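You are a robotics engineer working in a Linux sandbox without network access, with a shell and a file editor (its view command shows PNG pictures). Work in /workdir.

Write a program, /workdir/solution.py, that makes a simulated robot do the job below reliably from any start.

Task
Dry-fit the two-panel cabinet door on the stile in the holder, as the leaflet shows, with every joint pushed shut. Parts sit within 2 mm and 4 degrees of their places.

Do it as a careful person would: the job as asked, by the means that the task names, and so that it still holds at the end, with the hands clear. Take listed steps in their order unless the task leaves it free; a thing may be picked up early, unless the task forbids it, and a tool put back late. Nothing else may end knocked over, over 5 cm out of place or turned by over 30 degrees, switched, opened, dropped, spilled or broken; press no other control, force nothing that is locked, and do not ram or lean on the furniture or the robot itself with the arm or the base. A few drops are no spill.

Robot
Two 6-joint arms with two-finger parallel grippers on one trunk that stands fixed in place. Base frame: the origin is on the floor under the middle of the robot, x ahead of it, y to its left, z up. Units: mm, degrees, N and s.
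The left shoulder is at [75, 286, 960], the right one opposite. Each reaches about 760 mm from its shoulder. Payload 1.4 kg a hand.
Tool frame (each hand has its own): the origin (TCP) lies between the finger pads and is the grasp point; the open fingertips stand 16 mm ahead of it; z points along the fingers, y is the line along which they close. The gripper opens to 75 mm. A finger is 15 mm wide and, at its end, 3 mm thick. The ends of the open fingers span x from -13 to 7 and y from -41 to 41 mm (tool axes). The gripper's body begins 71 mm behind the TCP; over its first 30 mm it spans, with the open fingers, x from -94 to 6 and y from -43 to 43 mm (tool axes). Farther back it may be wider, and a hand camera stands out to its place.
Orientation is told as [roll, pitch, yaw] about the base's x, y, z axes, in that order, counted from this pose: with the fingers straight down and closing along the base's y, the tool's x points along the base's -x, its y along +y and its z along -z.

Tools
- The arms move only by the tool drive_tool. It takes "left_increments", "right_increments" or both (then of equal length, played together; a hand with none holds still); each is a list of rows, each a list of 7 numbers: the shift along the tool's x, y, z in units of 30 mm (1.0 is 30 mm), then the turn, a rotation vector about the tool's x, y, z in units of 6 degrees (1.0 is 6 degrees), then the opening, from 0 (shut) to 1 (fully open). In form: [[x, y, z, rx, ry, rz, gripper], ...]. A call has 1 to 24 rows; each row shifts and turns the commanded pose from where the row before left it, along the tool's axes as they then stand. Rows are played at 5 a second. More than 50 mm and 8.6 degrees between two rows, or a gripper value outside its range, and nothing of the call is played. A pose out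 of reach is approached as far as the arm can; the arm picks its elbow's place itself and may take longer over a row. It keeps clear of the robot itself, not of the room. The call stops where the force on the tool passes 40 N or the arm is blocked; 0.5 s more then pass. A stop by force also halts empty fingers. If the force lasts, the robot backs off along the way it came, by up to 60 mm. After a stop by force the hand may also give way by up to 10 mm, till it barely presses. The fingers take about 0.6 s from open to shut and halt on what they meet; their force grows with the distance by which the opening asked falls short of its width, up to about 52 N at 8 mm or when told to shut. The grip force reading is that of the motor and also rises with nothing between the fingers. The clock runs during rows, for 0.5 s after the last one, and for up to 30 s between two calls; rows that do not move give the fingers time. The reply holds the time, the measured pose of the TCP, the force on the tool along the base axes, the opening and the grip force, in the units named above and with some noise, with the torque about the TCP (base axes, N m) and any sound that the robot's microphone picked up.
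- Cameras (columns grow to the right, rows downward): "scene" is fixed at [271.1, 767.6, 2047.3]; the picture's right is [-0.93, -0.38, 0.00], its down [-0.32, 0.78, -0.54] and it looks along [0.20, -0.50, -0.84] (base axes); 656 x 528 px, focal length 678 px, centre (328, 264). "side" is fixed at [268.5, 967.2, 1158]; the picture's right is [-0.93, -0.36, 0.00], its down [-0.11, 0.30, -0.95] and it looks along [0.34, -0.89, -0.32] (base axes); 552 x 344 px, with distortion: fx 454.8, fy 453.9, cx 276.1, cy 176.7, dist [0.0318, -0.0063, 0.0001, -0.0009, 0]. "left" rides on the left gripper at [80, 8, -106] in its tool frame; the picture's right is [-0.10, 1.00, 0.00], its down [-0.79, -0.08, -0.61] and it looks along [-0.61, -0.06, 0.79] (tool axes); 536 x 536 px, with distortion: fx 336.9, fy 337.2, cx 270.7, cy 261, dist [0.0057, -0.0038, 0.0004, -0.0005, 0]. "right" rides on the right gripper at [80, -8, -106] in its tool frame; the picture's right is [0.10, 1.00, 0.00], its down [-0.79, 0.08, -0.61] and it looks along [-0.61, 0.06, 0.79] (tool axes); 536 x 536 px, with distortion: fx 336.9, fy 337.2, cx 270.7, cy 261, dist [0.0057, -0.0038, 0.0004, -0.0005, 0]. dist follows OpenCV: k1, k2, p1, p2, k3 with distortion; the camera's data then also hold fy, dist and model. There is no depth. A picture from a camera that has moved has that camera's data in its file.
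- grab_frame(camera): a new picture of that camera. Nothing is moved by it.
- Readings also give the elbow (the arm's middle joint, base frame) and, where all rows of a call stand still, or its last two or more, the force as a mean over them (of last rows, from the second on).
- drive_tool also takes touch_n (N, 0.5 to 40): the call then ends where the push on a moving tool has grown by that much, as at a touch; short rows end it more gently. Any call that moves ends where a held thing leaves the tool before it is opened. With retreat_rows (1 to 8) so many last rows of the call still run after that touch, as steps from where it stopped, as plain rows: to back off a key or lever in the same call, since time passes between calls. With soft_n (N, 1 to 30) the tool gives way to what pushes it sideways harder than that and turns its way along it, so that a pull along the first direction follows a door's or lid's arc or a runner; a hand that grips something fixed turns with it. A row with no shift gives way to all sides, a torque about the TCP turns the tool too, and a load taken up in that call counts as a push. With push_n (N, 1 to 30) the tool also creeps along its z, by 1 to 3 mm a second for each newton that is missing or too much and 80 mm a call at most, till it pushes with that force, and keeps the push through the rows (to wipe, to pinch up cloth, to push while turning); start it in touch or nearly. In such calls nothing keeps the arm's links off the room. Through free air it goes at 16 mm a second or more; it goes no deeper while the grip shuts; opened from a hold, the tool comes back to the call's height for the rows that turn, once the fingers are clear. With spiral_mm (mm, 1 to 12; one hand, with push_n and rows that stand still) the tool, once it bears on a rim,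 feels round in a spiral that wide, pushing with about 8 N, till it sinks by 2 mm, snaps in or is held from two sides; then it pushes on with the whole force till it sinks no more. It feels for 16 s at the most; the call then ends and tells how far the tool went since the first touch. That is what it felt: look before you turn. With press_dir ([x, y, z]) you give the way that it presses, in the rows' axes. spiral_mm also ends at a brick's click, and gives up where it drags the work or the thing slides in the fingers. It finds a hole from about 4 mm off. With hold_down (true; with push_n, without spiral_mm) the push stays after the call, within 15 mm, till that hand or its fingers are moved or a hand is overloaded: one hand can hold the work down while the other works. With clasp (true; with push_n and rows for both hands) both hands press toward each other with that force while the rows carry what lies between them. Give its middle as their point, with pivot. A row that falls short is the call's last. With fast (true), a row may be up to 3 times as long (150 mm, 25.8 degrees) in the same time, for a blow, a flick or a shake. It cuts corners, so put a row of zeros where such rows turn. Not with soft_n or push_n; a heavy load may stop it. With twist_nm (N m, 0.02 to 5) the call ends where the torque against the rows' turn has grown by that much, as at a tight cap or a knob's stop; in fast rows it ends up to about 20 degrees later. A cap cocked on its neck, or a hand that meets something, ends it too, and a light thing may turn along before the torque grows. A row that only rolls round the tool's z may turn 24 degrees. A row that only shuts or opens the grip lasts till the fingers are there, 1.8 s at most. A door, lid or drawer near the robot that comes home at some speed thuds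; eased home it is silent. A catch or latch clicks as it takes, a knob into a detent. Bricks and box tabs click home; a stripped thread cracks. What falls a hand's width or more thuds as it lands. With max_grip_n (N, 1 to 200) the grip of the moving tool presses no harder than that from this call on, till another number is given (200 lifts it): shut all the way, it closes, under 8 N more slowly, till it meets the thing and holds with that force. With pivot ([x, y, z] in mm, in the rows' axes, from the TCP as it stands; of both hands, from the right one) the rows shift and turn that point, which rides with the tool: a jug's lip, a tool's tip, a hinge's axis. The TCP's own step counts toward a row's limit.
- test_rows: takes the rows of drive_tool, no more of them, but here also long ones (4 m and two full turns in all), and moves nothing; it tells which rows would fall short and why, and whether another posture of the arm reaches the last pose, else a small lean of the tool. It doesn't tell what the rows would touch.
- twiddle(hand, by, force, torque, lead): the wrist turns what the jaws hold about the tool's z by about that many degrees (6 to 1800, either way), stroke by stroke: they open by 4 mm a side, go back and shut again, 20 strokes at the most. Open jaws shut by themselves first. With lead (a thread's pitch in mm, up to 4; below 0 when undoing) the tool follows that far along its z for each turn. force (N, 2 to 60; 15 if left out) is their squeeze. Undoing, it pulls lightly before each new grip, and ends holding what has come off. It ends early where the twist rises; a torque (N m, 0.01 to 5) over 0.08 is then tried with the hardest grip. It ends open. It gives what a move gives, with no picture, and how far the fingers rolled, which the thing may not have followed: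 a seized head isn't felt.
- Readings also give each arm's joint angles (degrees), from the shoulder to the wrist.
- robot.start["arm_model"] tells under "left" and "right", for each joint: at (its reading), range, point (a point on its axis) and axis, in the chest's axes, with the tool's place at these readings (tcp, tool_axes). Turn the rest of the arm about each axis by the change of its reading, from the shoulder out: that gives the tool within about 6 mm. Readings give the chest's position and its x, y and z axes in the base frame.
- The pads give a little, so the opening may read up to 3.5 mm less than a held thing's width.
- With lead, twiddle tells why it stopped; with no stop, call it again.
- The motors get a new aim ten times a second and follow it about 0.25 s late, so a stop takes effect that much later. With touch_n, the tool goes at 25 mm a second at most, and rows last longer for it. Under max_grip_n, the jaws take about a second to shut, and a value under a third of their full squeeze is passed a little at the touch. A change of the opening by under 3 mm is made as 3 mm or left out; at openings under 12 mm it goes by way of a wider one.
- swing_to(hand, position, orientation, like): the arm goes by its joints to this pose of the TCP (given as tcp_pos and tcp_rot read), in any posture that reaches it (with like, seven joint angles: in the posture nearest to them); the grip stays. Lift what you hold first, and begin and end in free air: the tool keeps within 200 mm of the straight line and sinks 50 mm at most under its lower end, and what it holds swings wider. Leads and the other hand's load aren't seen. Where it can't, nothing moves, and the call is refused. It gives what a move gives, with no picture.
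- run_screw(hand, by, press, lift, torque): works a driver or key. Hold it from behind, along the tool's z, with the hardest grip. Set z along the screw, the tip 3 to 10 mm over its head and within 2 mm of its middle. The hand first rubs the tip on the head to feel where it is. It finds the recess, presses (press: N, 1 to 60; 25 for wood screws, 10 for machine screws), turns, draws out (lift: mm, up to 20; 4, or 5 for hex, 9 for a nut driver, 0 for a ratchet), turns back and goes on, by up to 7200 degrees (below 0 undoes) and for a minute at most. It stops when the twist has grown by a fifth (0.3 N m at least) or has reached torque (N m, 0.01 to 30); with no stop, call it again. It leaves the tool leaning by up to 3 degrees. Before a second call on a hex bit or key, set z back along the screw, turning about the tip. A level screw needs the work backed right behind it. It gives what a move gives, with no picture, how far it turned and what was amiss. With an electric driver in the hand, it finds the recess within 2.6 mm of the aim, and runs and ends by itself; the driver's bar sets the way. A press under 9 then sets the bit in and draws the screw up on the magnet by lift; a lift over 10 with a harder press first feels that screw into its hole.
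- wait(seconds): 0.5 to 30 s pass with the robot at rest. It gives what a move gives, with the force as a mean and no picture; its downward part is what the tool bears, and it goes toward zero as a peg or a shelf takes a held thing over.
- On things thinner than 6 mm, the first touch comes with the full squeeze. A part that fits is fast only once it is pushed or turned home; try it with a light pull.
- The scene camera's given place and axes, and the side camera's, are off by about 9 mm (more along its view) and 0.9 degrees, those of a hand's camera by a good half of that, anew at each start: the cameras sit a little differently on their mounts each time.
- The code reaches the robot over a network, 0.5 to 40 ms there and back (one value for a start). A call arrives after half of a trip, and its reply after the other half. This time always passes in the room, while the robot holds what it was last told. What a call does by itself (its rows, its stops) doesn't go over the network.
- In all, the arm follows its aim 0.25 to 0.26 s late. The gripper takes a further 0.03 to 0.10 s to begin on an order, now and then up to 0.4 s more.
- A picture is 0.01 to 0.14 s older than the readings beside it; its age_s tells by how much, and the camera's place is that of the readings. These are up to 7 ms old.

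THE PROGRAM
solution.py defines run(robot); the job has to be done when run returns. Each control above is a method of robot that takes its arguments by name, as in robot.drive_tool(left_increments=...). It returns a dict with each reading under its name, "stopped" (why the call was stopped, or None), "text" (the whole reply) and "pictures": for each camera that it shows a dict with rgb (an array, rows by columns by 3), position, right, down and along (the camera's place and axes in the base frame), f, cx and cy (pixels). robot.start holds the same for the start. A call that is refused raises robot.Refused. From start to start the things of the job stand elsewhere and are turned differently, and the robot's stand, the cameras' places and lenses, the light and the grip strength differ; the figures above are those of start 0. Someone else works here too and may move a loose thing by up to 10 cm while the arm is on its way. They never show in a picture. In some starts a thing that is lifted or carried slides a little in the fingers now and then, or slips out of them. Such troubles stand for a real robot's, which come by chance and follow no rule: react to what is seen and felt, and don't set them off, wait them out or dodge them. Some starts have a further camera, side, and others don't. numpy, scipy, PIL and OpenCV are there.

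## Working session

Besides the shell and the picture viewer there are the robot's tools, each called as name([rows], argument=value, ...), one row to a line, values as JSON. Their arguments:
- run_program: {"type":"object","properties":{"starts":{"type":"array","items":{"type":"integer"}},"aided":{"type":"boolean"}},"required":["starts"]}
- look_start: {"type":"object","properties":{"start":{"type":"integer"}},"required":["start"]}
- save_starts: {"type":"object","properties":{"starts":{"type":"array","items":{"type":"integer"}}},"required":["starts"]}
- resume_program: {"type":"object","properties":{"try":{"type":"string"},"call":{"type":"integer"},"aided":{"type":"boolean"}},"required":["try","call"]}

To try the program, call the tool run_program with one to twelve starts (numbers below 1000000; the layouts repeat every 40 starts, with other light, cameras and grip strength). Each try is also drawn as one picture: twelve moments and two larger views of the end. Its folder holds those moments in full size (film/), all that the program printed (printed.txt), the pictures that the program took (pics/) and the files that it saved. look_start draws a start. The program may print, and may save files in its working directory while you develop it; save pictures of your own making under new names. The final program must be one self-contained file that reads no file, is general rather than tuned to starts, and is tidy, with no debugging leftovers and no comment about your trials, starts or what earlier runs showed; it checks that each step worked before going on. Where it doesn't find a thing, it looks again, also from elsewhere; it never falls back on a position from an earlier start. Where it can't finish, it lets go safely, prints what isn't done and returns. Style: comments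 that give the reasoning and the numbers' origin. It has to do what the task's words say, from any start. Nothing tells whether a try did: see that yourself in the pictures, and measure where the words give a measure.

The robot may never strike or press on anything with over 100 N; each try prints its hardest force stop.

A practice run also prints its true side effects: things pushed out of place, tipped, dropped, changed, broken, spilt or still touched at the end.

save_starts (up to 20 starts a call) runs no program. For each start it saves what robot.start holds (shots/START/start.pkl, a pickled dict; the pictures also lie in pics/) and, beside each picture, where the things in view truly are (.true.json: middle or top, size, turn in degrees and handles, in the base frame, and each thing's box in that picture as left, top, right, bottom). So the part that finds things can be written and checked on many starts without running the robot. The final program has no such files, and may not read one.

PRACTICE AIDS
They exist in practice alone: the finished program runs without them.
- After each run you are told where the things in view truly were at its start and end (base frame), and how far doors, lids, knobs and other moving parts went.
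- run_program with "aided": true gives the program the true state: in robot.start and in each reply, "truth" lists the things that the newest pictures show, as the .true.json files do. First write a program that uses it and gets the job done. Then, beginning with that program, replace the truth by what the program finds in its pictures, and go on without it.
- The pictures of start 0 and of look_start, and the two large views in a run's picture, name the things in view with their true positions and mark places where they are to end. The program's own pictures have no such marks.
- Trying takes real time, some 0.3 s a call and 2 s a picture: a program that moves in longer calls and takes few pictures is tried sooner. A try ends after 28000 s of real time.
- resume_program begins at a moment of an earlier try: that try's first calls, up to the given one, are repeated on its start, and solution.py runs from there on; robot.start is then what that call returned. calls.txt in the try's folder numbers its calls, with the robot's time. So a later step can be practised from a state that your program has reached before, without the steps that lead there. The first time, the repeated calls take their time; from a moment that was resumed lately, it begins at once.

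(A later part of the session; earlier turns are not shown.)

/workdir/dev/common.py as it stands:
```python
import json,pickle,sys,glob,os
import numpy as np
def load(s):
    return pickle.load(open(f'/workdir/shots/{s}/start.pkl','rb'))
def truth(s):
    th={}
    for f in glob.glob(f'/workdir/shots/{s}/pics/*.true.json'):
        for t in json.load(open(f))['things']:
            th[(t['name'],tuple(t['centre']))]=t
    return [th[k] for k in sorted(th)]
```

```bash
cd /workdir; ls . dev src runs; cat src/a_geometry.py src/b_shapes.py
```

```text
.:
dev
pics
runs
shots
solution.py
src
start0

dev:
__pycache__
all.py
ba.py
cal_006_start10.pkl
cal_006_start36.pkl
common.py
core.py
ex1.py
exlib.py
holders.pkl
kin.py
leaf.png
m.png
mos0.png
mos1.png
mos_side.png
t1.py
t2.py
t3.py
t4.py
t5.py
t6.py
tab.py
vis0.py
vk.py

runs:
002_start1
004_start10
005_start10
006_start10
006_start36

src:
a_geometry.py
b_shapes.py
c_vision.py
import itertools
import warnings

import cv2
import numpy as np
from scipy.spatial import ConvexHull
from scipy.spatial.transform import Rotation

# ---------------------------------------------------------------------------
# Poses: 4 x 4 matrices, millimetres and degrees
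# ---------------------------------------------------------------------------

DEG = np.pi / 180
EYE = np.eye(3)
X, Y, Z = EYE
DOWN = np.diag([-1.0, 1.0, -1.0])       # the tool's axes at roll = pitch = yaw = 0


def turn(axis, angle):
    """Rotation by an angle, or by an array of angles, about base axis 0, 1 or 2."""
    angle = np.asarray(angle, float) * DEG
    i, j = (axis + 1) % 3, (axis + 2) % 3
    R = np.zeros(angle.shape + (3, 3))
    R[..., axis, axis] = 1
    R[..., i, i] = R[..., j, j] = np.cos(angle)
    R[..., j, i] = np.sin(angle)
    R[..., i, j] = -np.sin(angle)
    return R


def rx(angle):
    return turn(0, angle)


def ry(angle):
    return turn(1, angle)


def rz(angle):
    return turn(2, angle)


def pose(R=EYE, p=(0, 0, 0)):
    R, p = np.asarray(R, float), np.asarray(p, float)
    T = np.zeros(np.broadcast_shapes(R.shape[:-2], p.shape[:-1]) + (4, 4))
    T[..., :3, :3], T[..., :3, 3], T[..., 3, 3] = R, p, 1
    return T


def shift(x=0.0, y=0.0, z=0.0):
    return pose(EYE, np.stack(np.broadcast_arrays(x, y, z), -1))


def inv(T):
    Rt = np.swapaxes(T[..., :3, :3], -1, -2)
    return pose(Rt, -(Rt @ T[..., :3, 3:])[..., 0])


def apply(T, points):
    """Points (n x 3, or a single one) carried by a pose or by a stack of poses."""
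    points = np.asarray(points, float)
    if points.ndim == 1:
        return T[..., :3, :3] @ points + T[..., :3, 3]
    return points @ np.swapaxes(T[..., :3, :3], -1, -2) + T[..., None, :3, 3]


def exp6(v):
    """The pose for a shift v[:3] and a rotation vector v[3:]."""
    v = np.asarray(v, float)
    return pose(Rotation.from_rotvec(v[..., 3:], degrees=True).as_matrix(), v[..., :3])


def log6(T):
    turned = Rotation.from_matrix(T[..., :3, :3]).as_rotvec(degrees=True)
    return np.concatenate([T[..., :3, 3], turned], -1)


def about(point, R):
    """The motion that turns the room by R about a point."""
    return pose(R, point - R @ point)


def norm(v):
    return np.linalg.norm(v, axis=-1)


def unit(v):
    return v / np.maximum(norm(v), 1e-9)[..., None]


def angle_between(a, b):
    return np.arccos(np.clip((unit(a) * unit(b)).sum(-1), -1, 1)) / DEG


def grid(*axes):
    """Every combination of the given values, one array for each axis."""
    return [a.ravel().astype(float) for a in np.meshgrid(*axes, indexing="ij")]


# ---------------------------------------------------------------------------
# Shapes: convex pieces (what hides and what collides) and edges (what is seen)
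# ---------------------------------------------------------------------------

TABLE = 740.0                           # height of the bench top
MORTISES = (-157.5, 0.0, 157.5)         # along a stile, from its middle
BAYS = (-81.5, 81.5)                    # middles of the two panels along a stile


def corners(lo, hi):
    return np.array(list(itertools.product(*zip(lo, hi))), float)


class Shape:
    """Edges are kept as sample points, each with its tangent and the normals of its two faces."""

    def __init__(self, spacing=4.0):
        self.spacing = spacing
        self.hulls, self.planes, self.rows = [], [], []

    def solid(self, points):
        hull = ConvexHull(points)
        self.hulls.append(np.asarray(points, float)[hull.vertices])
        self.planes.append(np.unique(hull.equations.round(4), axis=0))
        return self

    def edge(self, a, b, n1, n2, into=(0, 0, 0)):
        """`into` points from the rim of a mortise or groove into that darker hollow."""
        a, b = np.array(a, float), np.array(b, float)
        count = max(round(norm(b - a) / self.spacing), 1)
        for t in (np.arange(count) + 0.5) / count:
            self.rows.append([a + t * (b - a), (b - a) / count, n1, n2, into])

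    def box(self, lo, hi):
        ends = np.array([lo, hi], float)
        for k, u, v in itertools.product(range(3), (0, 1), (0, 1)):
            i, j = (k + 1) % 3, (k + 2) % 3
            a = ends[0].copy()
            a[i], a[j] = ends[u, i], ends[v, j]
            b = a.copy()
            b[k] = ends[1, k]
            self.edge(a, b, EYE[i] * (2 * u - 1), EYE[j] * (2 * v - 1))
        return self.solid(corners(lo, hi))

    def hollow(self, x0, x1, half_width, z):
        """The rim of a mortise or groove in the face at height z."""
        normal = Z * np.sign(z)
        for side in (-1, 1):
            y = side * half_width
            self.edge((x0, y, z), (x1, y, z), normal, normal, -side * Y)
        for x, into in ((x0, X), (x1, -X)):
            self.edge((x, -half_width, z), (x, half_width, z), normal, normal, into)

    def done(self):
        rows = np.array(self.rows, float).reshape(-1, 5, 3)
        self.point, self.step, self.n1, self.n2, self.into = np.swapaxes(rows, 0, 1)
        self.vertices = np.vstack(self.hulls)
        self.lo, self.hi = self.vertices.min(0), self.vertices.max(0)
        return self


def stile_shape():
    """x along the stile, y through its thickness, the mortises in the +z face."""
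    shape = Shape().box((-180, -10, -22.5), (180, 10, 22.5))
    for x in MORTISES:
        shape.hollow(x - 10.4, x + 10.4, 4.25, 22.5)
    for x in BAYS:
        shape.hollow(x - 61.5, x + 61.5, 3.45, 22.5)
    return shape.done()


def rail_shape(width, grooves):
    """x across the rail, y through its thickness, z along it; a single groove is on +x."""
    shape, half = Shape(3.0), width / 2
    shape.solid(corners((-half, -10, -65), (half, 10, 65)))
    for sx, sy in itertools.product((-1, 1), (-1, 1)):
        shape.edge((sx * half, sy * 10, -65), (sx * half, sy * 10, 65), sx * X, sy * Y)
        lip, floor = (3.45 * sy, sx * (half - 8.6)) if sx in grooves else (0, None)
        if lip:
            shape.edge((sx * half, lip, -65), (sx * half, lip, 65), sx * X, sx * X, -sy * Y)
        for sz in (-1, 1):
            z, end = 65 * sz, sz * Z
            shape.edge((0, sy * 10, z), (sx * half, sy * 10, z), sy * Y, end)
            shape.edge((sx * half, lip, z), (sx * half, sy * 10, z), sx * X, end)
            if lip:
                shape.edge((floor, lip, z), (sx * half, lip, z), end, end)
                shape.edge((floor, 0, z), (floor, lip, z), end, end)
    for z in (-65, 65):
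        shape.hollow(-10.4, 10.4, 4.25, z)
    return shape.done()


def holder_shape():
    """The origin is where the middle of the seated stile is; the plate's top is 22.5 below."""
    shape, floor = Shape(5.0), -22.5
    shape.box((-197.5, -45, floor - 12), (197.5, 45, floor))
    for s in (-1, 1):
        x0, x1 = sorted((80.4 * s, 140 * s))
        shape.box((x0, 10.4, floor), (x1, 33.7, floor + 30))
        shape.box((x0, -33.7, floor), (x1, -10.4, floor + 30))
        x0, x1 = sorted((181.2 * s, 195.4 * s))
        shape.box((x0, -30, floor), (x1, 30, floor + 15.8))
    return shape.done()


def block_shape(*size, spacing=4.0):
    half = np.array(size) / 2
    return Shape(spacing).box(-half, half).done()


STILE = stile_shape()
NARROW_RAIL = rail_shape(45, (1,))
WIDE_RAIL = rail_shape(56, (-1, 1))
HOLDER = holder_shape()
PANEL = block_shape(121, 6, 144)
BLOCK = block_shape(116, 140, 18)
STAND = block_shape(150, 100, 26)
TENON = block_shape(20, 8, 39, spacing=2.0)


class Body:
    def __init__(self, name, shape, T):
        self.name, self.shape, self.T = name, shape, T
```

```bash
cd /workdir; cat src/c_vision.py dev/core.py
```

```text
# ---------------------------------------------------------------------------
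# Vision: the edges of known shapes are laid onto the edges in the pictures
# ---------------------------------------------------------------------------

class View:
    """One picture, with the best present estimate T of its camera's pose."""

    def __init__(self, picture):
        self.rgb = picture["rgb"]
        self.f = np.array([picture["f"], picture.get("fy", picture["f"])])
        self.centre = np.array([picture["cx"], picture["cy"]]) - 0.5
        self.dist = np.array(picture.get("dist", np.zeros(5)), float)
        u, _, v = np.linalg.svd(np.array([picture[k] for k in ("right", "down", "along")]).T)
        self.T = pose(u @ v, picture["position"])
        self.screens = []               # parts of the robot that may stand in the way
        # Brightness and two colour differences: shaded wood is no brighter than the bench,
        # but warmer.
        r, g, b = cv2.split(cv2.GaussianBlur(self.rgb.astype(np.float32), (0, 0), 0.7))
        self.channels = cv2.merge([(r + g + b) / 3, r - b, (r + b) / 2 - g])
        self.slopes = [cv2.Sobel(self.channels, -1, *d, scale=1 / 8) for d in ((1, 0), (0, 1))]

    def project(self, points):
        Q = (points - self.T[:3, 3]) @ self.T[:3, :3]
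        depth = np.maximum(Q[..., 2], 1.0)
        x, y = Q[..., 0] / depth, Q[..., 1] / depth
        r = np.minimum(x * x + y * y, 2)
        k1, k2, p1, p2, _ = self.dist
        k = 1 + k1 * r + k2 * r * r
        return np.stack([x * k + 2 * p1 * x * y + p2 * (r + 2 * x * x),
                         y * k + 2 * p2 * x * y + p1 * (r + 2 * y * y)], -1) * self.f + self.centre

    def shows(self, points, border=3):
        uv = self.project(points)
        size = np.array(self.rgb.shape[1::-1])
        ahead = (points - self.T[:3, 3]) @ self.T[:3, 2] > 25
        return ahead & ((uv > border) & (uv < size - 1 - border)).all(-1)


def first_hit(eye, points, bodies, grow=-0.15):
    """Where each ray from the eye first meets a body; 1 is the place of the ray's point."""
    first = np.full(len(points), np.inf)
    for body in bodies:
        back = inv(body.T)
        origin = apply(back, eye)
        rays = apply(back, points) - origin
        for planes in body.shape.planes:
            height = planes[:, :3] @ origin + planes[:, 3] - grow
            rate = rays @ planes[:, :3].T
            t = -height / np.where(np.abs(rate) < 1e-9, 1e-9, rate)
            enter = np.where(rate <= -1e-9, t, -np.inf).max(1)
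            leave = np.where(rate > -1e-9, t, np.inf).min(1)
            first = np.where((enter < leave) & (enter > 0), np.minimum(first, enter), first)
    return first


class Edges:
    """The edge samples of one body that one view should show."""

    def __init__(self, view, body, scene):
        self.view, self.body = view, body
        shape, T, eye = body.shape, body.T, view.T[:3, 3]
        sight = unit(apply(inv(T), eye) - shape.point)
        facing1, facing2 = (sight * shape.n1).sum(1), (sight * shape.n2).sum(1)
        rim = shape.into.any(1)
        P = apply(T, shape.point)
        keep = (np.maximum(facing1, facing2) > np.where(rim, 0.2, 0.02)) & view.shows(P)
        # A face seen at a grazing angle has two edges on top of each other; the inner one goes.
        keep &= ~((np.minimum(facing1, facing2) > 0) & (np.minimum(facing1, facing2) < 0.04))
        index = np.flatnonzero(keep)
        solids = scene if body in scene else scene + [body]
        index = index[(first_hit(eye, P[index], solids) > 1)
                      & (first_hit(eye, P[index], view.screens, 0.8) > 1)]
        self.P, R = P[index], T[:3, :3]
        self.local = shape.point[index]
        self.uv = view.project(self.P)
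        along = view.project(self.P + shape.step[index] @ R.T) - self.uv
        self.normal = unit(along[:, ::-1] * [1, -1])
        self.rate = np.stack([((view.project(self.P + 0.1 * e) - self.uv) * self.normal).sum(1) * 10
                              for e in EYE], 1)
        # The normal is made to point off the wood: out of the outline, or into a hollow.
        outward = np.where(rim[index, None], shape.into[index], (shape.n1 + shape.n2)[index]) @ R.T
        flip = np.where((self.rate * outward).sum(1) < 0, -1, 1)[:, None]
        self.normal, self.rate = self.normal * flip, self.rate * flip
        outline = np.minimum(facing1, facing2)[index] <= 0
        beside = self.P + unit(self.rate) * (2.5 / np.maximum(norm(self.rate), 0.1))[:, None]
        to_bench = (TABLE - eye[2]) / np.minimum(beside[:, 2] - eye[2], -1e-6)
        on_bench = (to_bench < 4) & np.isinf(first_hit(eye, beside, solids))
        self.darker_outside = rim[index] | (outline & on_bench)
        self.weight = np.minimum(norm(along) / 4, 1) * np.where(rim[index] | outline, 1.0, 0.6)

    def profiles(self, offsets):
        """Edge strength across each sample, at the given offsets in pixels."""
        if not len(self.P):
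            return np.zeros((0, len(offsets)))
        where = (self.uv[:, None] + offsets[:, None] * self.normal[:, None]).astype(np.float32)
        gx, gy = [cv2.remap(g, where, None, cv2.INTER_LINEAR) for g in self.view.slopes]
        nx, ny = self.normal.T.astype(np.float32)[:, :, None, None]
        across = gx * nx + gy * ny
        strength = norm(across)
        wrong = norm(gy * nx - gx * ny) > 0.5 * strength
        wrong |= self.darker_outside[:, None] & (across[..., 0] + across[..., 1] > 0)
        return np.where(wrong, 0.1 * strength, strength)


class Freedom:
    """Views and bodies that may be off together: by spread @ x in a frame, with x ~ N(0, 1)."""

    def __init__(self, members, frame, spread):
        spread = np.array(spread, float)
        self.members, self.frame = members, frame.copy()
        self.spread = np.diag(spread)[:, spread > 0] if spread.ndim == 1 else spread
        self.x = np.zeros(self.spread.shape[1])

    def motion(self):
        return self.frame @ exp6(self.spread @ self.x) @ inv(self.frame)

    def jacobian(self, edges):
        sign = (edges.body in self.members) - (edges.view in self.members)
        R, origin = self.frame[:3, :3], self.frame[:3, 3]
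        turning = np.cross(edges.P - origin, edges.rate) * DEG
        return sign * np.hstack([edges.rate @ R, turning @ R]) @ self.spread


def on_bench(body, mm, degrees):
    return Freedom([body], pose(EYE, body.T[:3, 3]), [mm, mm, 0, 0, 0, degrees])


def in_space(member, mm, degrees):
    return Freedom([member], member.T, [mm] * 3 + [degrees] * 3)


class Fit:
    """Moves the members of the freedoms to where the edges of `bodies` match the views best."""

    STEP = 0.5                          # pixels between two samples of a profile
    CLUSTER = 0.2                       # neighbouring samples err together, so each counts less

    def __init__(self, views, bodies, scene, freedoms, reach=12):
        self.views, self.bodies, self.scene, self.freedoms = views, bodies, scene, freedoms
        self.origin = {m: m.T for f in freedoms for m in f.members}
        self.x = np.zeros(sum(len(f.x) for f in freedoms))
        self.rng = np.random.default_rng(0)
        while reach > 5:
            self.improve(reach, starts=40)
            reach = reach / 2.5
        self.improve(4)
        self.improve(2.5)

    def place(self, x):
        self.x, at = x, 0
        for member, T in self.origin.items():
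            member.T = T
        for freedom in self.freedoms:
            freedom.x = x[at:at + len(freedom.x)]
            at += len(freedom.x)
            motion = freedom.motion()
            for member in freedom.members:
                member.T = motion @ member.T

    def improve(self, reach, starts=1):
        """One linearised round: find the peaks across all edges, then the x that meets most."""
        self.edges = [Edges(v, b, self.scene) for v in self.views for b in self.bodies]
        offsets = np.arange(-int(reach) - 1, int(reach) + 1.01, self.STEP)
        profile = np.vstack([e.profiles(offsets) for e in self.edges])
        weight = np.concatenate([e.weight for e in self.edges])
        size = len(self.x)
        self.matched, self.information, self.score = np.zeros(len(weight)), np.eye(size), 0.0
        if not len(weight):
            return
        J = np.vstack([np.hstack([f.jacobian(e) for f in self.freedoms] + [e.P[:, :0]])
                       for e in self.edges])
        peak_at, peak_trust = self.nearest_peaks(profile, offsets)
        rows = np.arange(len(weight))

        def lookup(dx):
            moved = dx @ J.T
            column = np.clip((moved - offsets[0]) / self.STEP + 0.5, 0, len(offsets) - 1).astype(int)
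            return peak_at[rows, column] - moved, peak_trust[rows, column] * weight

        def merit(dx, width):
            miss, trust = lookup(dx)
            prior = ((self.x + dx) ** 2).sum(1) / 2
            return (trust / (1 + (miss / width) ** 2)).sum(1) - prior / 0.6

        dx, widths = np.zeros((1, size)), (1.2, 0.8, 0.6, 0.5)
        if starts > 1 and size:
            # Starting guesses follow the prior, cut down to what the profiles can tell.
            spread = np.eye(size) + J.T @ (J * weight[:, None]) / weight.sum() * 12 / reach ** 2
            dx = self.rng.normal(size=(1200, size)) @ np.linalg.cholesky(np.linalg.inv(spread)).T
            dx[0] = 0
            rank = merit(dx, 1 + reach / 12)
            rank[0] = np.inf
            dx = dx[np.argsort(-rank)[:starts]]
            widths = np.geomspace(1 + reach / 8, 0.7, 7)
        for width in widths:
            miss, trust = lookup(dx)
            w = trust / (1 + (miss / (1.5 * width)) ** 2) ** 2 * self.CLUSTER / width ** 2
            H = np.swapaxes(J * w[:, :, None], 1, 2) @ J + np.eye(size)
            dx = dx + np.linalg.solve(H, ((w * miss) @ J - self.x - dx)[..., None])[..., 0]
        merits = merit(dx, 0.9)
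        best = int(np.argmax(merits))
        miss, trust = lookup(dx[best:best + 1])
        self.matched = (trust / (1 + (miss / 1.2) ** 4))[0]
        self.information, self.score = H[best], merits[best]
        self.place(self.x + dx[best])

    def nearest_peaks(self, profile, offsets):
        """For each offset the most attractive peak near it, and how far to trust that peak."""
        left, mid, right = profile[:, :-2], profile[:, 1:-1], profile[:, 2:]
        height = np.where((mid >= left) & (mid > right) & (mid > 2.5), mid, 0)
        place = offsets[1:-1] + self.STEP / 2 * (left - right) / np.minimum(left - 2 * mid + right,
                                                                            -1e-6)
        # Wood grain gives slopes of up to about 5 levels a pixel, true edges mostly over 12.
        trust = np.minimum(height / 12, 1) ** 1.5 * np.sqrt(
            height / np.maximum(cv2.dilate(height, np.ones((1, 13))), 1e-6))
        order = np.argsort(-height, axis=1)[:, :min(2 + len(offsets) // 10, 10)]
        place, trust = (np.take_along_axis(a, order, 1)[:, None] for a in (place, trust))
        pick = (trust / (1.5 + np.abs(place - offsets[:, None]))).argmax(2)
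        return (np.take_along_axis(place[:, 0], pick, 1), np.take_along_axis(trust[:, 0], pick, 1))

    def support(self, bodies=None, view=None):
        """The share of the expected edge length that was found, and that length in samples."""
        found = expected = at = 0
        for e in self.edges:
            if (bodies is None or e.body in bodies) and view in (None, e.view):
                found += self.matched[at:at + len(e.weight)].sum()
                expected += e.weight.sum()
            at += len(e.weight)
        return found / max(expected, 1e-6), expected

    def covariance(self, freedom):
        """Of the freedom's shift and turn, in its own frame."""
        at = sum(len(f.x) for f in self.freedoms[:self.freedoms.index(freedom)])
        part = slice(at, at + len(freedom.x))
        return freedom.spread @ np.linalg.inv(self.information)[part, part] @ freedom.spread.T
import glob,sys,pickle,json,time,os
_src=''.join(open(f).read() for f in sorted(glob.glob('/workdir/src/[a-z]_*.py')))
exec(compile(_src,'/workdir/dev/all.py','exec')); open('/workdir/dev/all.py','w').write(_src)
from common import load,truth
np.set_printoptions(precision=1,suppress=True,linewidth=170)
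def draw(v,bodies,scene=None,k=1,im=None,col=(0,255,0)):
    if im is None: im=cv2.resize(v.rgb[:,:,::-1],None,fx=k,fy=k,interpolation=cv2.INTER_CUBIC)
    for b in bodies:
        e=Edges(v,b,bodies if scene is None else scene)
        for u in e.uv: cv2.circle(im,(int((u[0]+.5)*k),int((u[1]+.5)*k)),1 if k>1 else 0,col,-1)
    return im
def mosaic(ims,n,path='/workdir/dev/m.png'):
    h=max(i.shape[0] for i in ims); w=max(i.shape[1] for i in ims)
    ims=[np.pad(i,((0,h-i.shape[0]),(0,w-i.shape[1]),(0,0))) for i in ims]
    while len(ims)%n: ims.append(np.zeros_like(ims[0]))
    cv2.imwrite(path,np.vstack([np.hstack(ims[i:i+n]) for i in range(0,len(ims),n)]))
def truth_bodies(tr):
    B=[]
    for t in tr:
        sh={'door stile':STILE,'narrow rail':NARROW_RAIL,'wide rail':WIDE_RAIL,'door panel':PANEL,'tenon block':BLOCK,'panel stand':STAND,'beech tenon':TENON}.get(t['name'])
        if sh is None: continue
        c=list(t['centre'])
        if sh is STILE and t['tilt']==0: c[2]+=.5
        B.append(Body(t['name'],sh,pose(rz(t['yaw'])@rx(90 if t['tilt']==90 else 0),c)))
    return B
```

```bash
cd /workdir; cat dev/kin.py dev/vk.py dev/exlib.py dev/t5.py dev/t6.py; cat solution.py
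```

```text
import numpy as np
from scipy.spatial.transform import Rotation as Rot
D=np.pi/180
DOWN=np.diag([-1.,1.,-1.])
def rx(a): c,s=np.cos(a*D),np.sin(a*D); return np.array([[1,0,0],[0,c,-s],[0,s,c]])
def ry(a): c,s=np.cos(a*D),np.sin(a*D); return np.array([[c,0,s],[0,1,0],[-s,0,c]])
def rz(a): c,s=np.cos(a*D),np.sin(a*D); return np.array([[c,-s,0],[s,c,0],[0,0,1]])
def rpy2R(r): return rz(r[2])@ry(r[1])@rx(r[0])@DOWN
def R2rpy(R): return Rot.from_matrix(R@DOWN).as_euler('xyz',degrees=True)
def pose(R,p):
    T=np.eye(4);T[:3,:3]=R;T[:3,3]=p;return T
SG={'left':1,'right':-1}
L2,L3,O3,L4,L5,OX=264.,245.,60.,74.2,166.,44.
def fk(h,q):
    s=SG[h]; q1,q2,q3,q4,q5,q6=q
    R=rz(-s*q1); p=np.array([60,300.*s,960])+R@[20,0,0]
    R=R@ry(q2); p=p+R@[0,0,L2]
    R=R@ry(q3); p=p+R@[-O3,0,L3]
    R=R@ry(q4); p=p+R@[0,0,L4]
    R=R@rx(-s*(q5-90))@rz(-s*q6); p=p+R@[OX,0,L5]
    return pose(R,p)
def ik(h,T):
    s=SG[h]; R=T[:3,:3]; w=T[:3,3]-R@[OX,0,L5]-[60,300.*s,960]
    az=np.arctan2(w[1],w[0])/D
    M=rz(-az)@R
    a5=-np.arcsin(np.clip(M[1,2],-1,1))/D
    p=np.arctan2(M[0,2],M[2,2])/D
    if p<-60:p+=360
    a6=np.arctan2(M[1,0],M[1,1])/D
    r=np.hypot(w[0],w[1])-20-L4*np.sin(p*D); z=w[2]-L4*np.cos(p*D)
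    F=np.hypot(L3,O3); d=np.hypot(r,z)
    c=(d*d-L2*L2-F*F)/(2*L2*F)
    e=np.arccos(np.clip(c,-1,1))
    q2=(np.arctan2(r,z)-np.arctan2(F*np.sin(e),L2+F*np.cos(e)))/D
    q3=e/D+np.arctan2(O3,L3)/D
    return np.array([-s*az,q2,q3,p-q2-q3,90-s*a5,-s*a6]),L2+F-d
LO=np.array([-148,-88,2,-88,2,-118.]);HI=np.array([173,118,175,88,178,118.])
def margin(h,T):
    q,m=ik(h,T); return min((q-LO).min(),(HI-q).min()),m
from kin import *
def vik(h,R,p):
    """vectorised IK: R (...,3,3), p (...,3) -> q, reach slack"""
    s=SG[h]; w=p-R@np.array([OX,0,L5])-[60,300.*s,960]
    az=np.arctan2(w[...,1],w[...,0]); c,sn=np.cos(az)[...,None],np.sin(az)[...,None]
    M0=c*R[...,0,:]+sn*R[...,1,:]; M1=-sn*R[...,0,:]+c*R[...,1,:]
    a5=-np.arcsin(np.clip(M1[...,2],-1,1)); pt=np.arctan2(M0[...,2],R[...,2,2]+0*az); pt=np.where(pt<-1,pt+2*np.pi,pt)
    a6=np.arctan2(M1[...,0],M1[...,1])
    r=np.hypot(w[...,0],w[...,1])-20-L4*np.sin(pt); z=w[...,2]-L4*np.cos(pt)
    F=np.hypot(L3,O3); d=np.hypot(r,z); e=np.arccos(np.clip((d*d-L2*L2-F*F)/(2*L2*F),-1,1))
    q2=np.arctan2(r,z)-np.arctan2(F*np.sin(e),L2+F*np.cos(e)); q3=e+np.arctan2(O3,L3)
    q=np.stack([-s*az,q2,q3,pt-q2-q3,np.pi/2-s*a5,-s*a6],-1)/D
    return q,L2+F-d
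def slack(h,R,p,jm=3):
    q,m=vik(h,R,p); return np.where(np.minimum(q-LO,HI-q).min(-1)>jm,m,-999)
import sys,os,pickle,time
sys.path.insert(0,'/workdir/dev')
from vis0 import *
np.set_printoptions(precision=1,suppress=True,linewidth=170)
def tool(pitch,az=0,spin=0): return rz(az)@ry(-pitch)@DOWN@rz(spin)
def meas(r,h): return pose(rpy2R(r[h+'_tcp_rot']),r[h+'_tcp_pos'])
def joints(r,h): return np.delete(r[h+'_joint angles'],2)
class X:
    def __init__(s,robot):
        s.robot=robot; s.r=robot.start; s.cmd={h:meas(s.r,h) for h in SG}; s.g={h:1. for h in SG}; s.log=[]
    def swing(s,h,p,R):
        try: s.r=s.robot.swing_to(hand=h,position=list(map(float,p)),orientation=list(map(float,R2rpy(R))))
        except s.robot.Refused as e: print('refused',p,str(e)[:150]); return False
        s.cmd[h]=pose(R,p); return True
    def rows(s,h,Ts,**k):
        rows=[];A=s.cmd[h]
        for T in Ts:
            d=log6(inv(A)@T); rows.append([*map(float,d[:3]/30),*map(float,d[3:]/6),s.g[h]]); A=T
        s.r=s.robot.drive_tool(**{h+'_increments':rows},**k); s.cmd[h]=A; return s.r
    def line(s,h,p,R=None,n=None,hold=0,**k):
        A=s.cmd[h]; T=pose(A[:3,:3] if R is None else R,p); d=log6(inv(A)@T)
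        n=n or int(max(np.linalg.norm(d[:3])/30,np.linalg.norm(d[3:])/6))+1
        return s.rows(h,[A@exp6(d*(i+1)/n) for i in range(n)]+[T]*hold,**k)
    def by(s,h,d,**k): return s.line(h,s.cmd[h][:3,3]+d,**k)
    def grip(s,h,w,**k): s.g[h]=w/75; return s.rows(h,[s.cmd[h]],**k)
    def show(s,h,t=''):
        M=meas(s.r,h); print(t,M[:3,3],'err',M[:3,3]-s.cmd[h][:3,3],Rot.from_matrix(M[:3,:3]@s.cmd[h][:3,:3].T).as_rotvec(degrees=True),'F',s.r[h+'_wrist_force'],s.r.get(h+'_mean force',''),'w',s.r[h+'_grip_width'],s.r[h+'_grip_force'],s.r['clock'],s.r['stopped'] or '')
    def pic(s,c,tag=''):
        g=s.robot.grab_frame(camera=c); s.log.append(dict(cam=c,tag=tag,pic=g['pictures'][c],r={k:v for k,v in s.r.items() if k not in('pictures','arm_model')},truth=g.get('truth'))); return s.log[-1]
    def save(s): pickle.dump(s.log,open('log.pkl','wb'))
from core import *
import kin
from scipy.optimize import least_squares
np.set_printoptions(precision=2)
def chain(h,q):
    s=kin.SG[h]; ax=[];pt=[]
    R=rz(-s*q[0]); p=np.array([60,300.*s,960]); ax.append(-s*Z); pt.append(p)
    p=p+R@[20,0,0]; ax.append(R@Y); pt.append(p); R=R@ry(q[1]); p=p+R@[0,0,264]
    ax.append(R@Y); pt.append(p); R=R@ry(q[2]); p=p+R@[-60,0,245]
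    ax.append(R@Y); pt.append(p); R=R@ry(q[3]); p=p+R@[0,0,74.2]
    ax.append(-s*R@X); pt.append(p); R=R@rx(-s*(q[4]-90)); ax.append(-s*R@Z); pt.append(p); R=R@rz(-s*q[5])
    return np.array(ax),np.array(pt),pose(R,p+R@[44,0,166])
def jac(h,q):
    ax,pt,T=chain(h,q); return np.vstack([np.cross(ax,T[:3,3]-pt).T/1000,ax.T])
def grav(h,q):
    ax,pt,T=chain(h,q)
    M=[(1,1.4,(pt[1]+pt[2])/2),(2,1.0,(pt[2]+pt[3])/2),(3,.45,(pt[3]+pt[4])/2),(4,.4,apply(T,[-44,0,-150])),(5,.7,apply(T,[-44,0,-90]))]
    return np.array([sum(ax[j]@np.cross(c-pt[j],-Z*m*9.81)/1000 for k,m,c in M if k>=j) for j in range(6)])
if __name__=='__main__':
  for run in ('006_start10','006_start36'):
    L=pickle.load(open(f'cal_{run}.pkl','rb'))
    for h in ('left','right'):
        G=[g for g in L if g['cam']==h and g['sup'][0]>.62 and g['tag']!='press']
        M0=np.mean([log6(inv(kin.fk(h,g['q']))@g['T0']) for g in G],0); M=exp6(M0)
        for g in G: g['tg']=grav(h,g['q']); g['W']=np.linalg.cholesky(np.linalg.inv(g['cov']+np.diag([.5,.5,.5,.15,.15,.15])**2)).T
        def pred(x,g): 
            q=g['q']+x[:6]+x[12:18]*g['tg']+x[18:24]*np.tanh(g['tg']/.05)
            return kin.fk(h,q)@M@exp6(x[6:12])
        def res(x,sig): return np.r_[np.concatenate([g['W']@log6(inv(g['frame'])@g['T']@inv(pred(x,g))@g['frame']) for g in G]),x/sig]
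        print(run,h,len(G),M0)
        for name,sig in (('off',[3]*6+[4]*3+[.5]*3+[1e-4]*12),('+sag',[3]*6+[4]*3+[.5]*3+[2]*6+[1e-4]*6),('+play',[3]*6+[4]*3+[.5]*3+[2]*6+[1]*6)):
            x=least_squares(res,np.zeros(24),args=(np.array(sig),),loss='soft_l1').x
            E=np.array([log6(inv(pred(x,g)@inv(M))@g['T']@inv(M)) for g in G])
            print(' ',name,'rms',np.sqrt((E**2).mean(0)),'\n     off',x[:6],'mount',x[6:12],'\n     sag',x[12:18],'play',x[18:24])
        Q=np.array([kin.ik(h,g['T']@inv(M@exp6(x[6:12])))[0]-kin.ik(h,pred(x,g)@inv(M@exp6(x[6:12])))[0] for g in G]); print('  joint resid',np.median(abs(Q),0)*1.48)
from t5 import *
def MOUNT(h):
    s=kin.SG[h]; p=np.array([80,8.*s,-106]); a=unit(-p); r=unit(np.cross(Z,-a)*[1,1,0]); r=r*np.sign(r[1]); return pose(np.array([r,np.cross(a,r),a]).T,p)
if __name__=='__main__':
 for run in ('006_start10','006_start36'):
    L=pickle.load(open(f'cal_{run}.pkl','rb'))
    for h in ('left','right'):
        G=[g for g in L if g['cam']==h and g['sup'][0]>.62 and g['tag']!='press']
        M=MOUNT(h)
        A=np.array([log6(inv(kin.fk(h,g['q'])@M)@g['T0']) for g in G]); print(run,h,'cam vs reading',np.median(A,0),A.std(0))
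        for g in G: g['q']=kin.ik(h,g['T0']@inv(M))[0]; g['tg']=grav(h,g['q']); g['W']=np.linalg.cholesky(np.linalg.inv(g['cov']+np.diag([.5,.5,.5,.15,.15,.15])**2)).T
        qm=np.mean([g['q'] for g in G],0)
        def pred(x,g): 
            q=g['q']+x[:6]+x[12:18]*g['tg']+x[18:24]*(g['q']-qm)/57+x[30:36]*((g['q']-qm)/57)**2
            return exp6(x[24:30])@kin.fk(h,q)@M@exp6(x[6:12])
        def res(x,sig): return np.r_[np.concatenate([g['W']@log6(inv(g['frame'])@g['T']@inv(pred(x,g))@g['frame']) for g in G]),x/sig]
        b=[3]*6+[4]*3+[.5]*3; n=[1e-4]*6
        for name,sig in (('off',b+n*4),('base',b+n*2+[20,20,20,1,1,1]+n),('lin',b+n+[3]*6+n*2),('all',b+[1]*6+[3]*6+[20,20,20,1,1,1]+[2]*6)):
            x=least_squares(res,np.zeros(36),args=(np.array(sig),),loss='soft_l1').x
            E=np.array([log6(inv(pred(x,g)@inv(M))@g['T']@inv(M)) for g in G])
            print(' ',name,'mad',np.median(abs(E),0)*1.48,'off',x[:6],'mount',x[6:12],*[(nm,x[i:i+6]) for nm,i in(('sag',12),('lin',18),('base',24),('quad',30)) if sig[i]>.01])
import sys; sys.path.insert(0,'/workdir/dev')
from exlib import *
import warnings; warnings.simplefilter('ignore')
def run(robot):
    x=X(robot); rng=np.random.default_rng(int(abs(x.r['left_tcp_pos'][1])*10))
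    tr=[t for t in x.r['truth'] if t['name']=='door stile' and t['tilt']==0][0]['centre']
    hx,hy=(597,90) if tr[0]<400 else tr[:2]
    x.swing('left',[330,450,1050],tool(30,20)); x.swing('right',[330,-450,1050],tool(30,-20))
    x.pic('scene')
    for h in ('left','right'):
        s=SG[h]
        x.swing(h,[480,300*s,1100],tool(75,-10*s))
        for w in (75,40,10,0,75): x.grip(h,w); x.pic(h,'wall')
        n=0
        while n<45:
            R=rz(rng.uniform(-90,90))@ry(-rng.uniform(-15,85))@DOWN@rz(rng.uniform(-115,115))
            aim=np.array([hx-rng.uniform(0,60),hy+rng.uniform(-150,150),760]); d=R@[-.35,0,.94]
            c=aim-d*rng.uniform(200,420); p=c-R@[80,8*s,-106]; q,m=ik(h,pose(R,p))
            if m<10 or min((q-LO).min(),(HI-q).min())<5 or min(c[2],p[2],(p+R@[-94,0,-80])[2])<890 or p[0]<300 or p[0]>680 or p[1]<-130 or p[1]>400: continue
            if not x.swing(h,p,R): continue
            n+=1; x.pic(h,'free'); x.log[-1]['cmd']=x.cmd[h]
            if n%5==0:
                for k in range(2):
                    x.rows(h,[x.cmd[h]@exp6(np.r_[rng.normal(0,4,3),rng.normal(0,1,3)]*(i+1)/3) for i in range(3)]); x.pic(h,'small'); x.log[-1]['cmd']=x.cmd[h]
        x.swing(h,[330,450*s,1050],tool(30,20*s))
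    h='left'; x.grip(h,0)
    x.swing(h,[hx-25,hy+110,900],tool(45)); x.line(h,[hx-35,hy+110,825])
    for k in range(12):
        x.by(h,[0,0,-8],n=2,hold=2); x.show(h,'press'); x.pic(h,'press'); x.log[-1]['cmd']=x.cmd[h]
    for k in range(6):
        x.by(h,[0,0,16],n=2,hold=2); x.show(h,'press'); x.pic(h,'press'); x.log[-1]['cmd']=x.cmd[h]
    x.save()
```

View /workdir/start0/pics/000_scene.png

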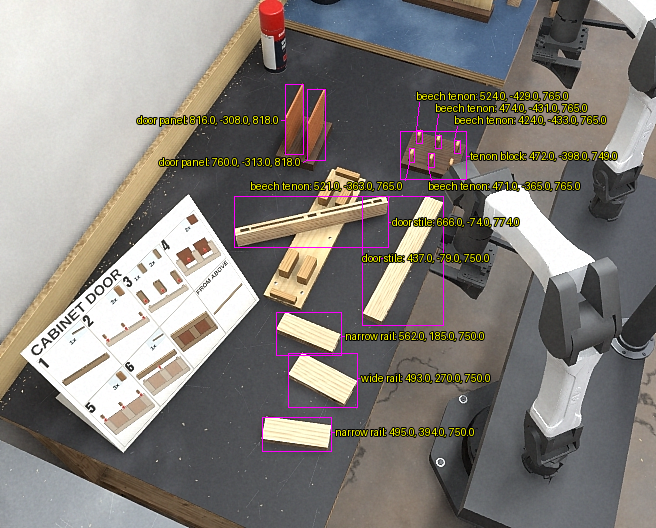

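View /workdir/start0/pics/000_side.png

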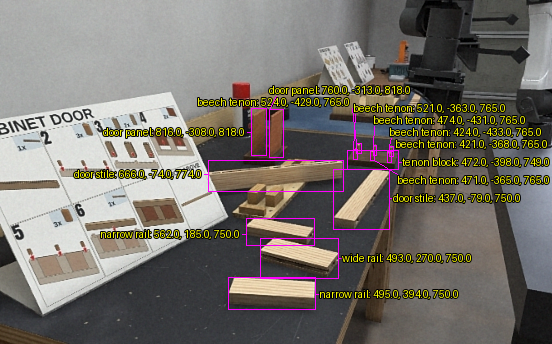

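```bash
cd /workdir/dev; cat common.py tab.py; OMP_NUM_THREADS=1 python tab.py | head -60
```

```text
import json,pickle,sys,glob,os
import numpy as np
def load(s):
    return pickle.load(open(f'/workdir/shots/{s}/start.pkl','rb'))
def truth(s):
    th={}
    for f in glob.glob(f'/workdir/shots/{s}/pics/*.true.json'):
        for t in json.load(open(f))['things']:
            th[(t['name'],tuple(t['centre']))]=t
    return [th[k] for k in sorted(th)]
import json,pickle,sys,glob,os
for s in range(int(sys.argv[1]),int(sys.argv[2])):
    d=pickle.load(open(f'shots/{s}/start.pkl','rb')); d.update(d['pictures'])
    th={}
    for f in glob.glob(f'shots/{s}/pics/*.true.json'):
        for t in json.load(open(f))['things']:
            th[(t['name'],tuple(t['centre']))]=t
    print('== start',s,[c for c in ('scene','side') if c in d], d['scene']['position'],d['scene']['f'],d['scene']['rgb'].shape, d['left']['rgb'].shape,d['left']['f'], d['chest position'])
    for k in sorted(th):
        t=th[k]
        if t['name']=='beech tenon': continue
        print('  ',t['name'],t['centre'],t['size'],t['yaw'],t['tilt'],t['foot_top_z'], {a:b for a,b in t.items() if a not in('name','centre','size','yaw','tilt','foot_top_z','box')} or '')
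    print('   tenons',sum(1 for k in th if k[0]=='beech tenon'))Traceback (most recent call last):
  File "/workdir/dev/tab.py", line 2, in <module>
    for s in range(int(sys.argv[1]),int(sys.argv[2])):
                       ~~~~~~~~^^^
IndexError: list index out of range
```

```bash
cd /workdir/dev; OMP_NUM_THREADS=1 python - <<'E'
from core import *
H=pickle.load(open('holders.pkl','rb'))
print(type(H), H[0] if not isinstance(H,dict) else H[list(H)[0]])
for s in range(40):
    tr=truth(s)
    f=lambda n:' '.join('(%d,%d,%d y%d t%d)'%(*t['centre'],t['yaw'],t['tilt']) for t in tr if t['name']==n)
    g=lambda n:' '.join('(%d,%d y%d)'%(*t['centre'][:2],t['yaw']) for t in tr if t['name']==n)
    print(s,f('door stile'),'S',g('panel stand'),'B',g('tenon block'))
print(load(0)['pictures']['left'].keys(), load(0).keys())
E
```

```text
<class 'dict'> (array([[  -0.9,   -0.3,    0.2,  274.2],
       [  -0.4,    0.8,   -0.5,  775.4],
       [   0. ,   -0.5,   -0.8, 2048. ],
       [   0. ,    0. ,    0. ,    1. ]]), array([645.9, -60.4, -90.1]))
0 (437,-79,750 y-94 t90) (666,-74,774 y38 t0) S  B (472,-398 y-87)
1 (409,-6,750 y-82 t90) (695,-37,762 y-91 t0) S (618,-354 y-90) B (451,-270 y-95)
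2 (373,-102,750 y-91 t90) (617,-134,773 y-160 t4) S (681,-325 y-111) B (424,-387 y-70)
3 (334,-107,750 y-86 t90) (569,3,762 y86 t0) S (617,-395 y-127) B (370,-418 y-77)
4 (365,111,750 y-92 t90) (578,53,774 y-53 t0) S  B (427,-253 y-102)
5 (433,-93,750 y-90 t90) (587,-35,774 y126 t0) S (677,-357 y-79) B (447,-396 y-126)
6 (440,58,750 y-93 t90) (719,164,762 y88 t0) S  B (484,-251 y-85)
7 (384,4,750 y-88 t90) (639,50,774 y38 t0) S  B (494,-295 y-73)
8 (385,-37,750 y-93 t90) (540,-73,774 y57 t0) S (570,-379 y-94) B (379,-339 y-87)
9 (371,41,750 y-78 t90) (638,96,762 y-78 t0) S  B (432,-266 y-88)
10 (343,134,762 y-91 t0) (462,114,750 y-91 t90) S  B (452,-215 y-112)
11 (411,77,750 y-80 t90) (656,15,773 y-55 t6) S  B (454,-258 y-77)
12 (347,-42,750 y-94 t90) (596,-23,774 y150 t4) S  B (422,-335 y-96)
13 (381,99,750 y-86 t90) (629,26,772 y134 t4) S (593,-258 y-81) B (426,-218 y-115)
14 (539,69,750 y-88 t90) (806,-200,762 y75 t0) S  B (495,-234 y-106)
15 (384,-83,750 y-88 t90) (630,-64,774 y31 t0) S  B (528,-384 y-89)
16 (346,-47,750 y-82 t90) (564,41,762 y-94 t0) S (615,-361 y-108) B (395,-361 y-112)
17 (499,83,750 y-98 t90) (647,90,774 y-90 t0) S  B (509,-210 y-85)
18 (334,-87,750 y-85 t90) (584,-95,772 y-177 t3) S  B (409,-451 y-73)
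19 (417,56,750 y-78 t90) (651,71,774 y36 t4) S  B (508,-316 y-89)
20 (412,-78,750 y-86 t90) (547,-60,774 y-90 t0) S (689,-319 y-125) B (413,-361 y-72)
21 (355,11,762 y-94 t0) (441,-5,750 y-84 t90) S  B (496,-278 y-89)
22 (324,-91,750 y-92 t90) (503,-84,774 y45 t0) S  B (365,-405 y-116)
23 (400,-65,750 y-100 t90) (640,-93,762 y-98 t0) S (658,-387 y-73) B (390,-343 y-74)
24 (410,26,750 y-95 t90) (639,70,774 y-158 t0) S  B (459,-303 y-98)
25 (419,37,750 y-89 t90) (677,176,750 y-93 t90) S  B (502,-283 y-97)
26 (372,-107,750 y-93 t90) (618,-56,773 y-171 t3) S  B (375,-394 y-96)
27 (382,59,750 y-92 t90) (629,268,750 y-70 t90) S  B (438,-228 y-74)
28 (443,-57,750 y-90 t90) (667,-120,750 y75 t90) S  B (391,-405 y-120)
29 (392,-88,750 y-83 t90) (611,37,762 y90 t0) S (614,-379 y-92) B (417,-416 y-104)
30 (384,-90,750 y-97 t90) (639,-158,772 y-171 t3) S  B (480,-393 y-97)
31 (431,-43,750 y-87 t90) (635,-34,762 y83 t0) S  B (405,-356 y-81)
32 (427,-153,750 y-95 t90) (503,-145,759 y-85 t63) S  B (440,-428 y-94)
33 (378,-56,750 y-102 t90) (629,-37,762 y88 t0) S (597,-427 y-103) B (423,-355 y-57)
34 (438,46,750 y-89 t90) (631,14,750 y-95 t90) S  B (421,-292 y-69)
35 (490,-25,750 y-109 t90) (647,-10,774 y-90 t0) S  B (535,-364 y-70)
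36 (488,-104,750 y-83 t90) (597,-110,774 y-90 t0) S  B (429,-382 y-86)
37 (462,46,750 y-90 t90) (558,81,762 y85 t0) S  B (519,-251 y-113)
38 (449,53,750 y-84 t90) (700,250,762 y119 t0) S  B (510,-248 y-56)
39 (411,-31,750 y-92 t90) (651,-27,771 y-160 t3) S  B (459,-310 y-66)
dict_keys(['position', 'right', 'down', 'along', 'f', 'cx', 'cy', 'fy', 'dist', 'model', 'age_s', 'rgb']) dict_keys(['stopped', 'text', 'clock', 'left_tcp_pos', 'left_tcp_rot', 'left_wrist_force', 'left_wrist_torque', 'left_grip_width', 'left_grip_force', 'left_joint angles', 'left_elbow', 'right_tcp_pos', 'right_tcp_rot', 'right_wrist_force', 'right_wrist_torque', 'right_grip_width', 'right_grip_force', 'right_joint angles', 'right_elbow', 'chest position', 'chest axes', 'pictures', 'arm_model'])
```

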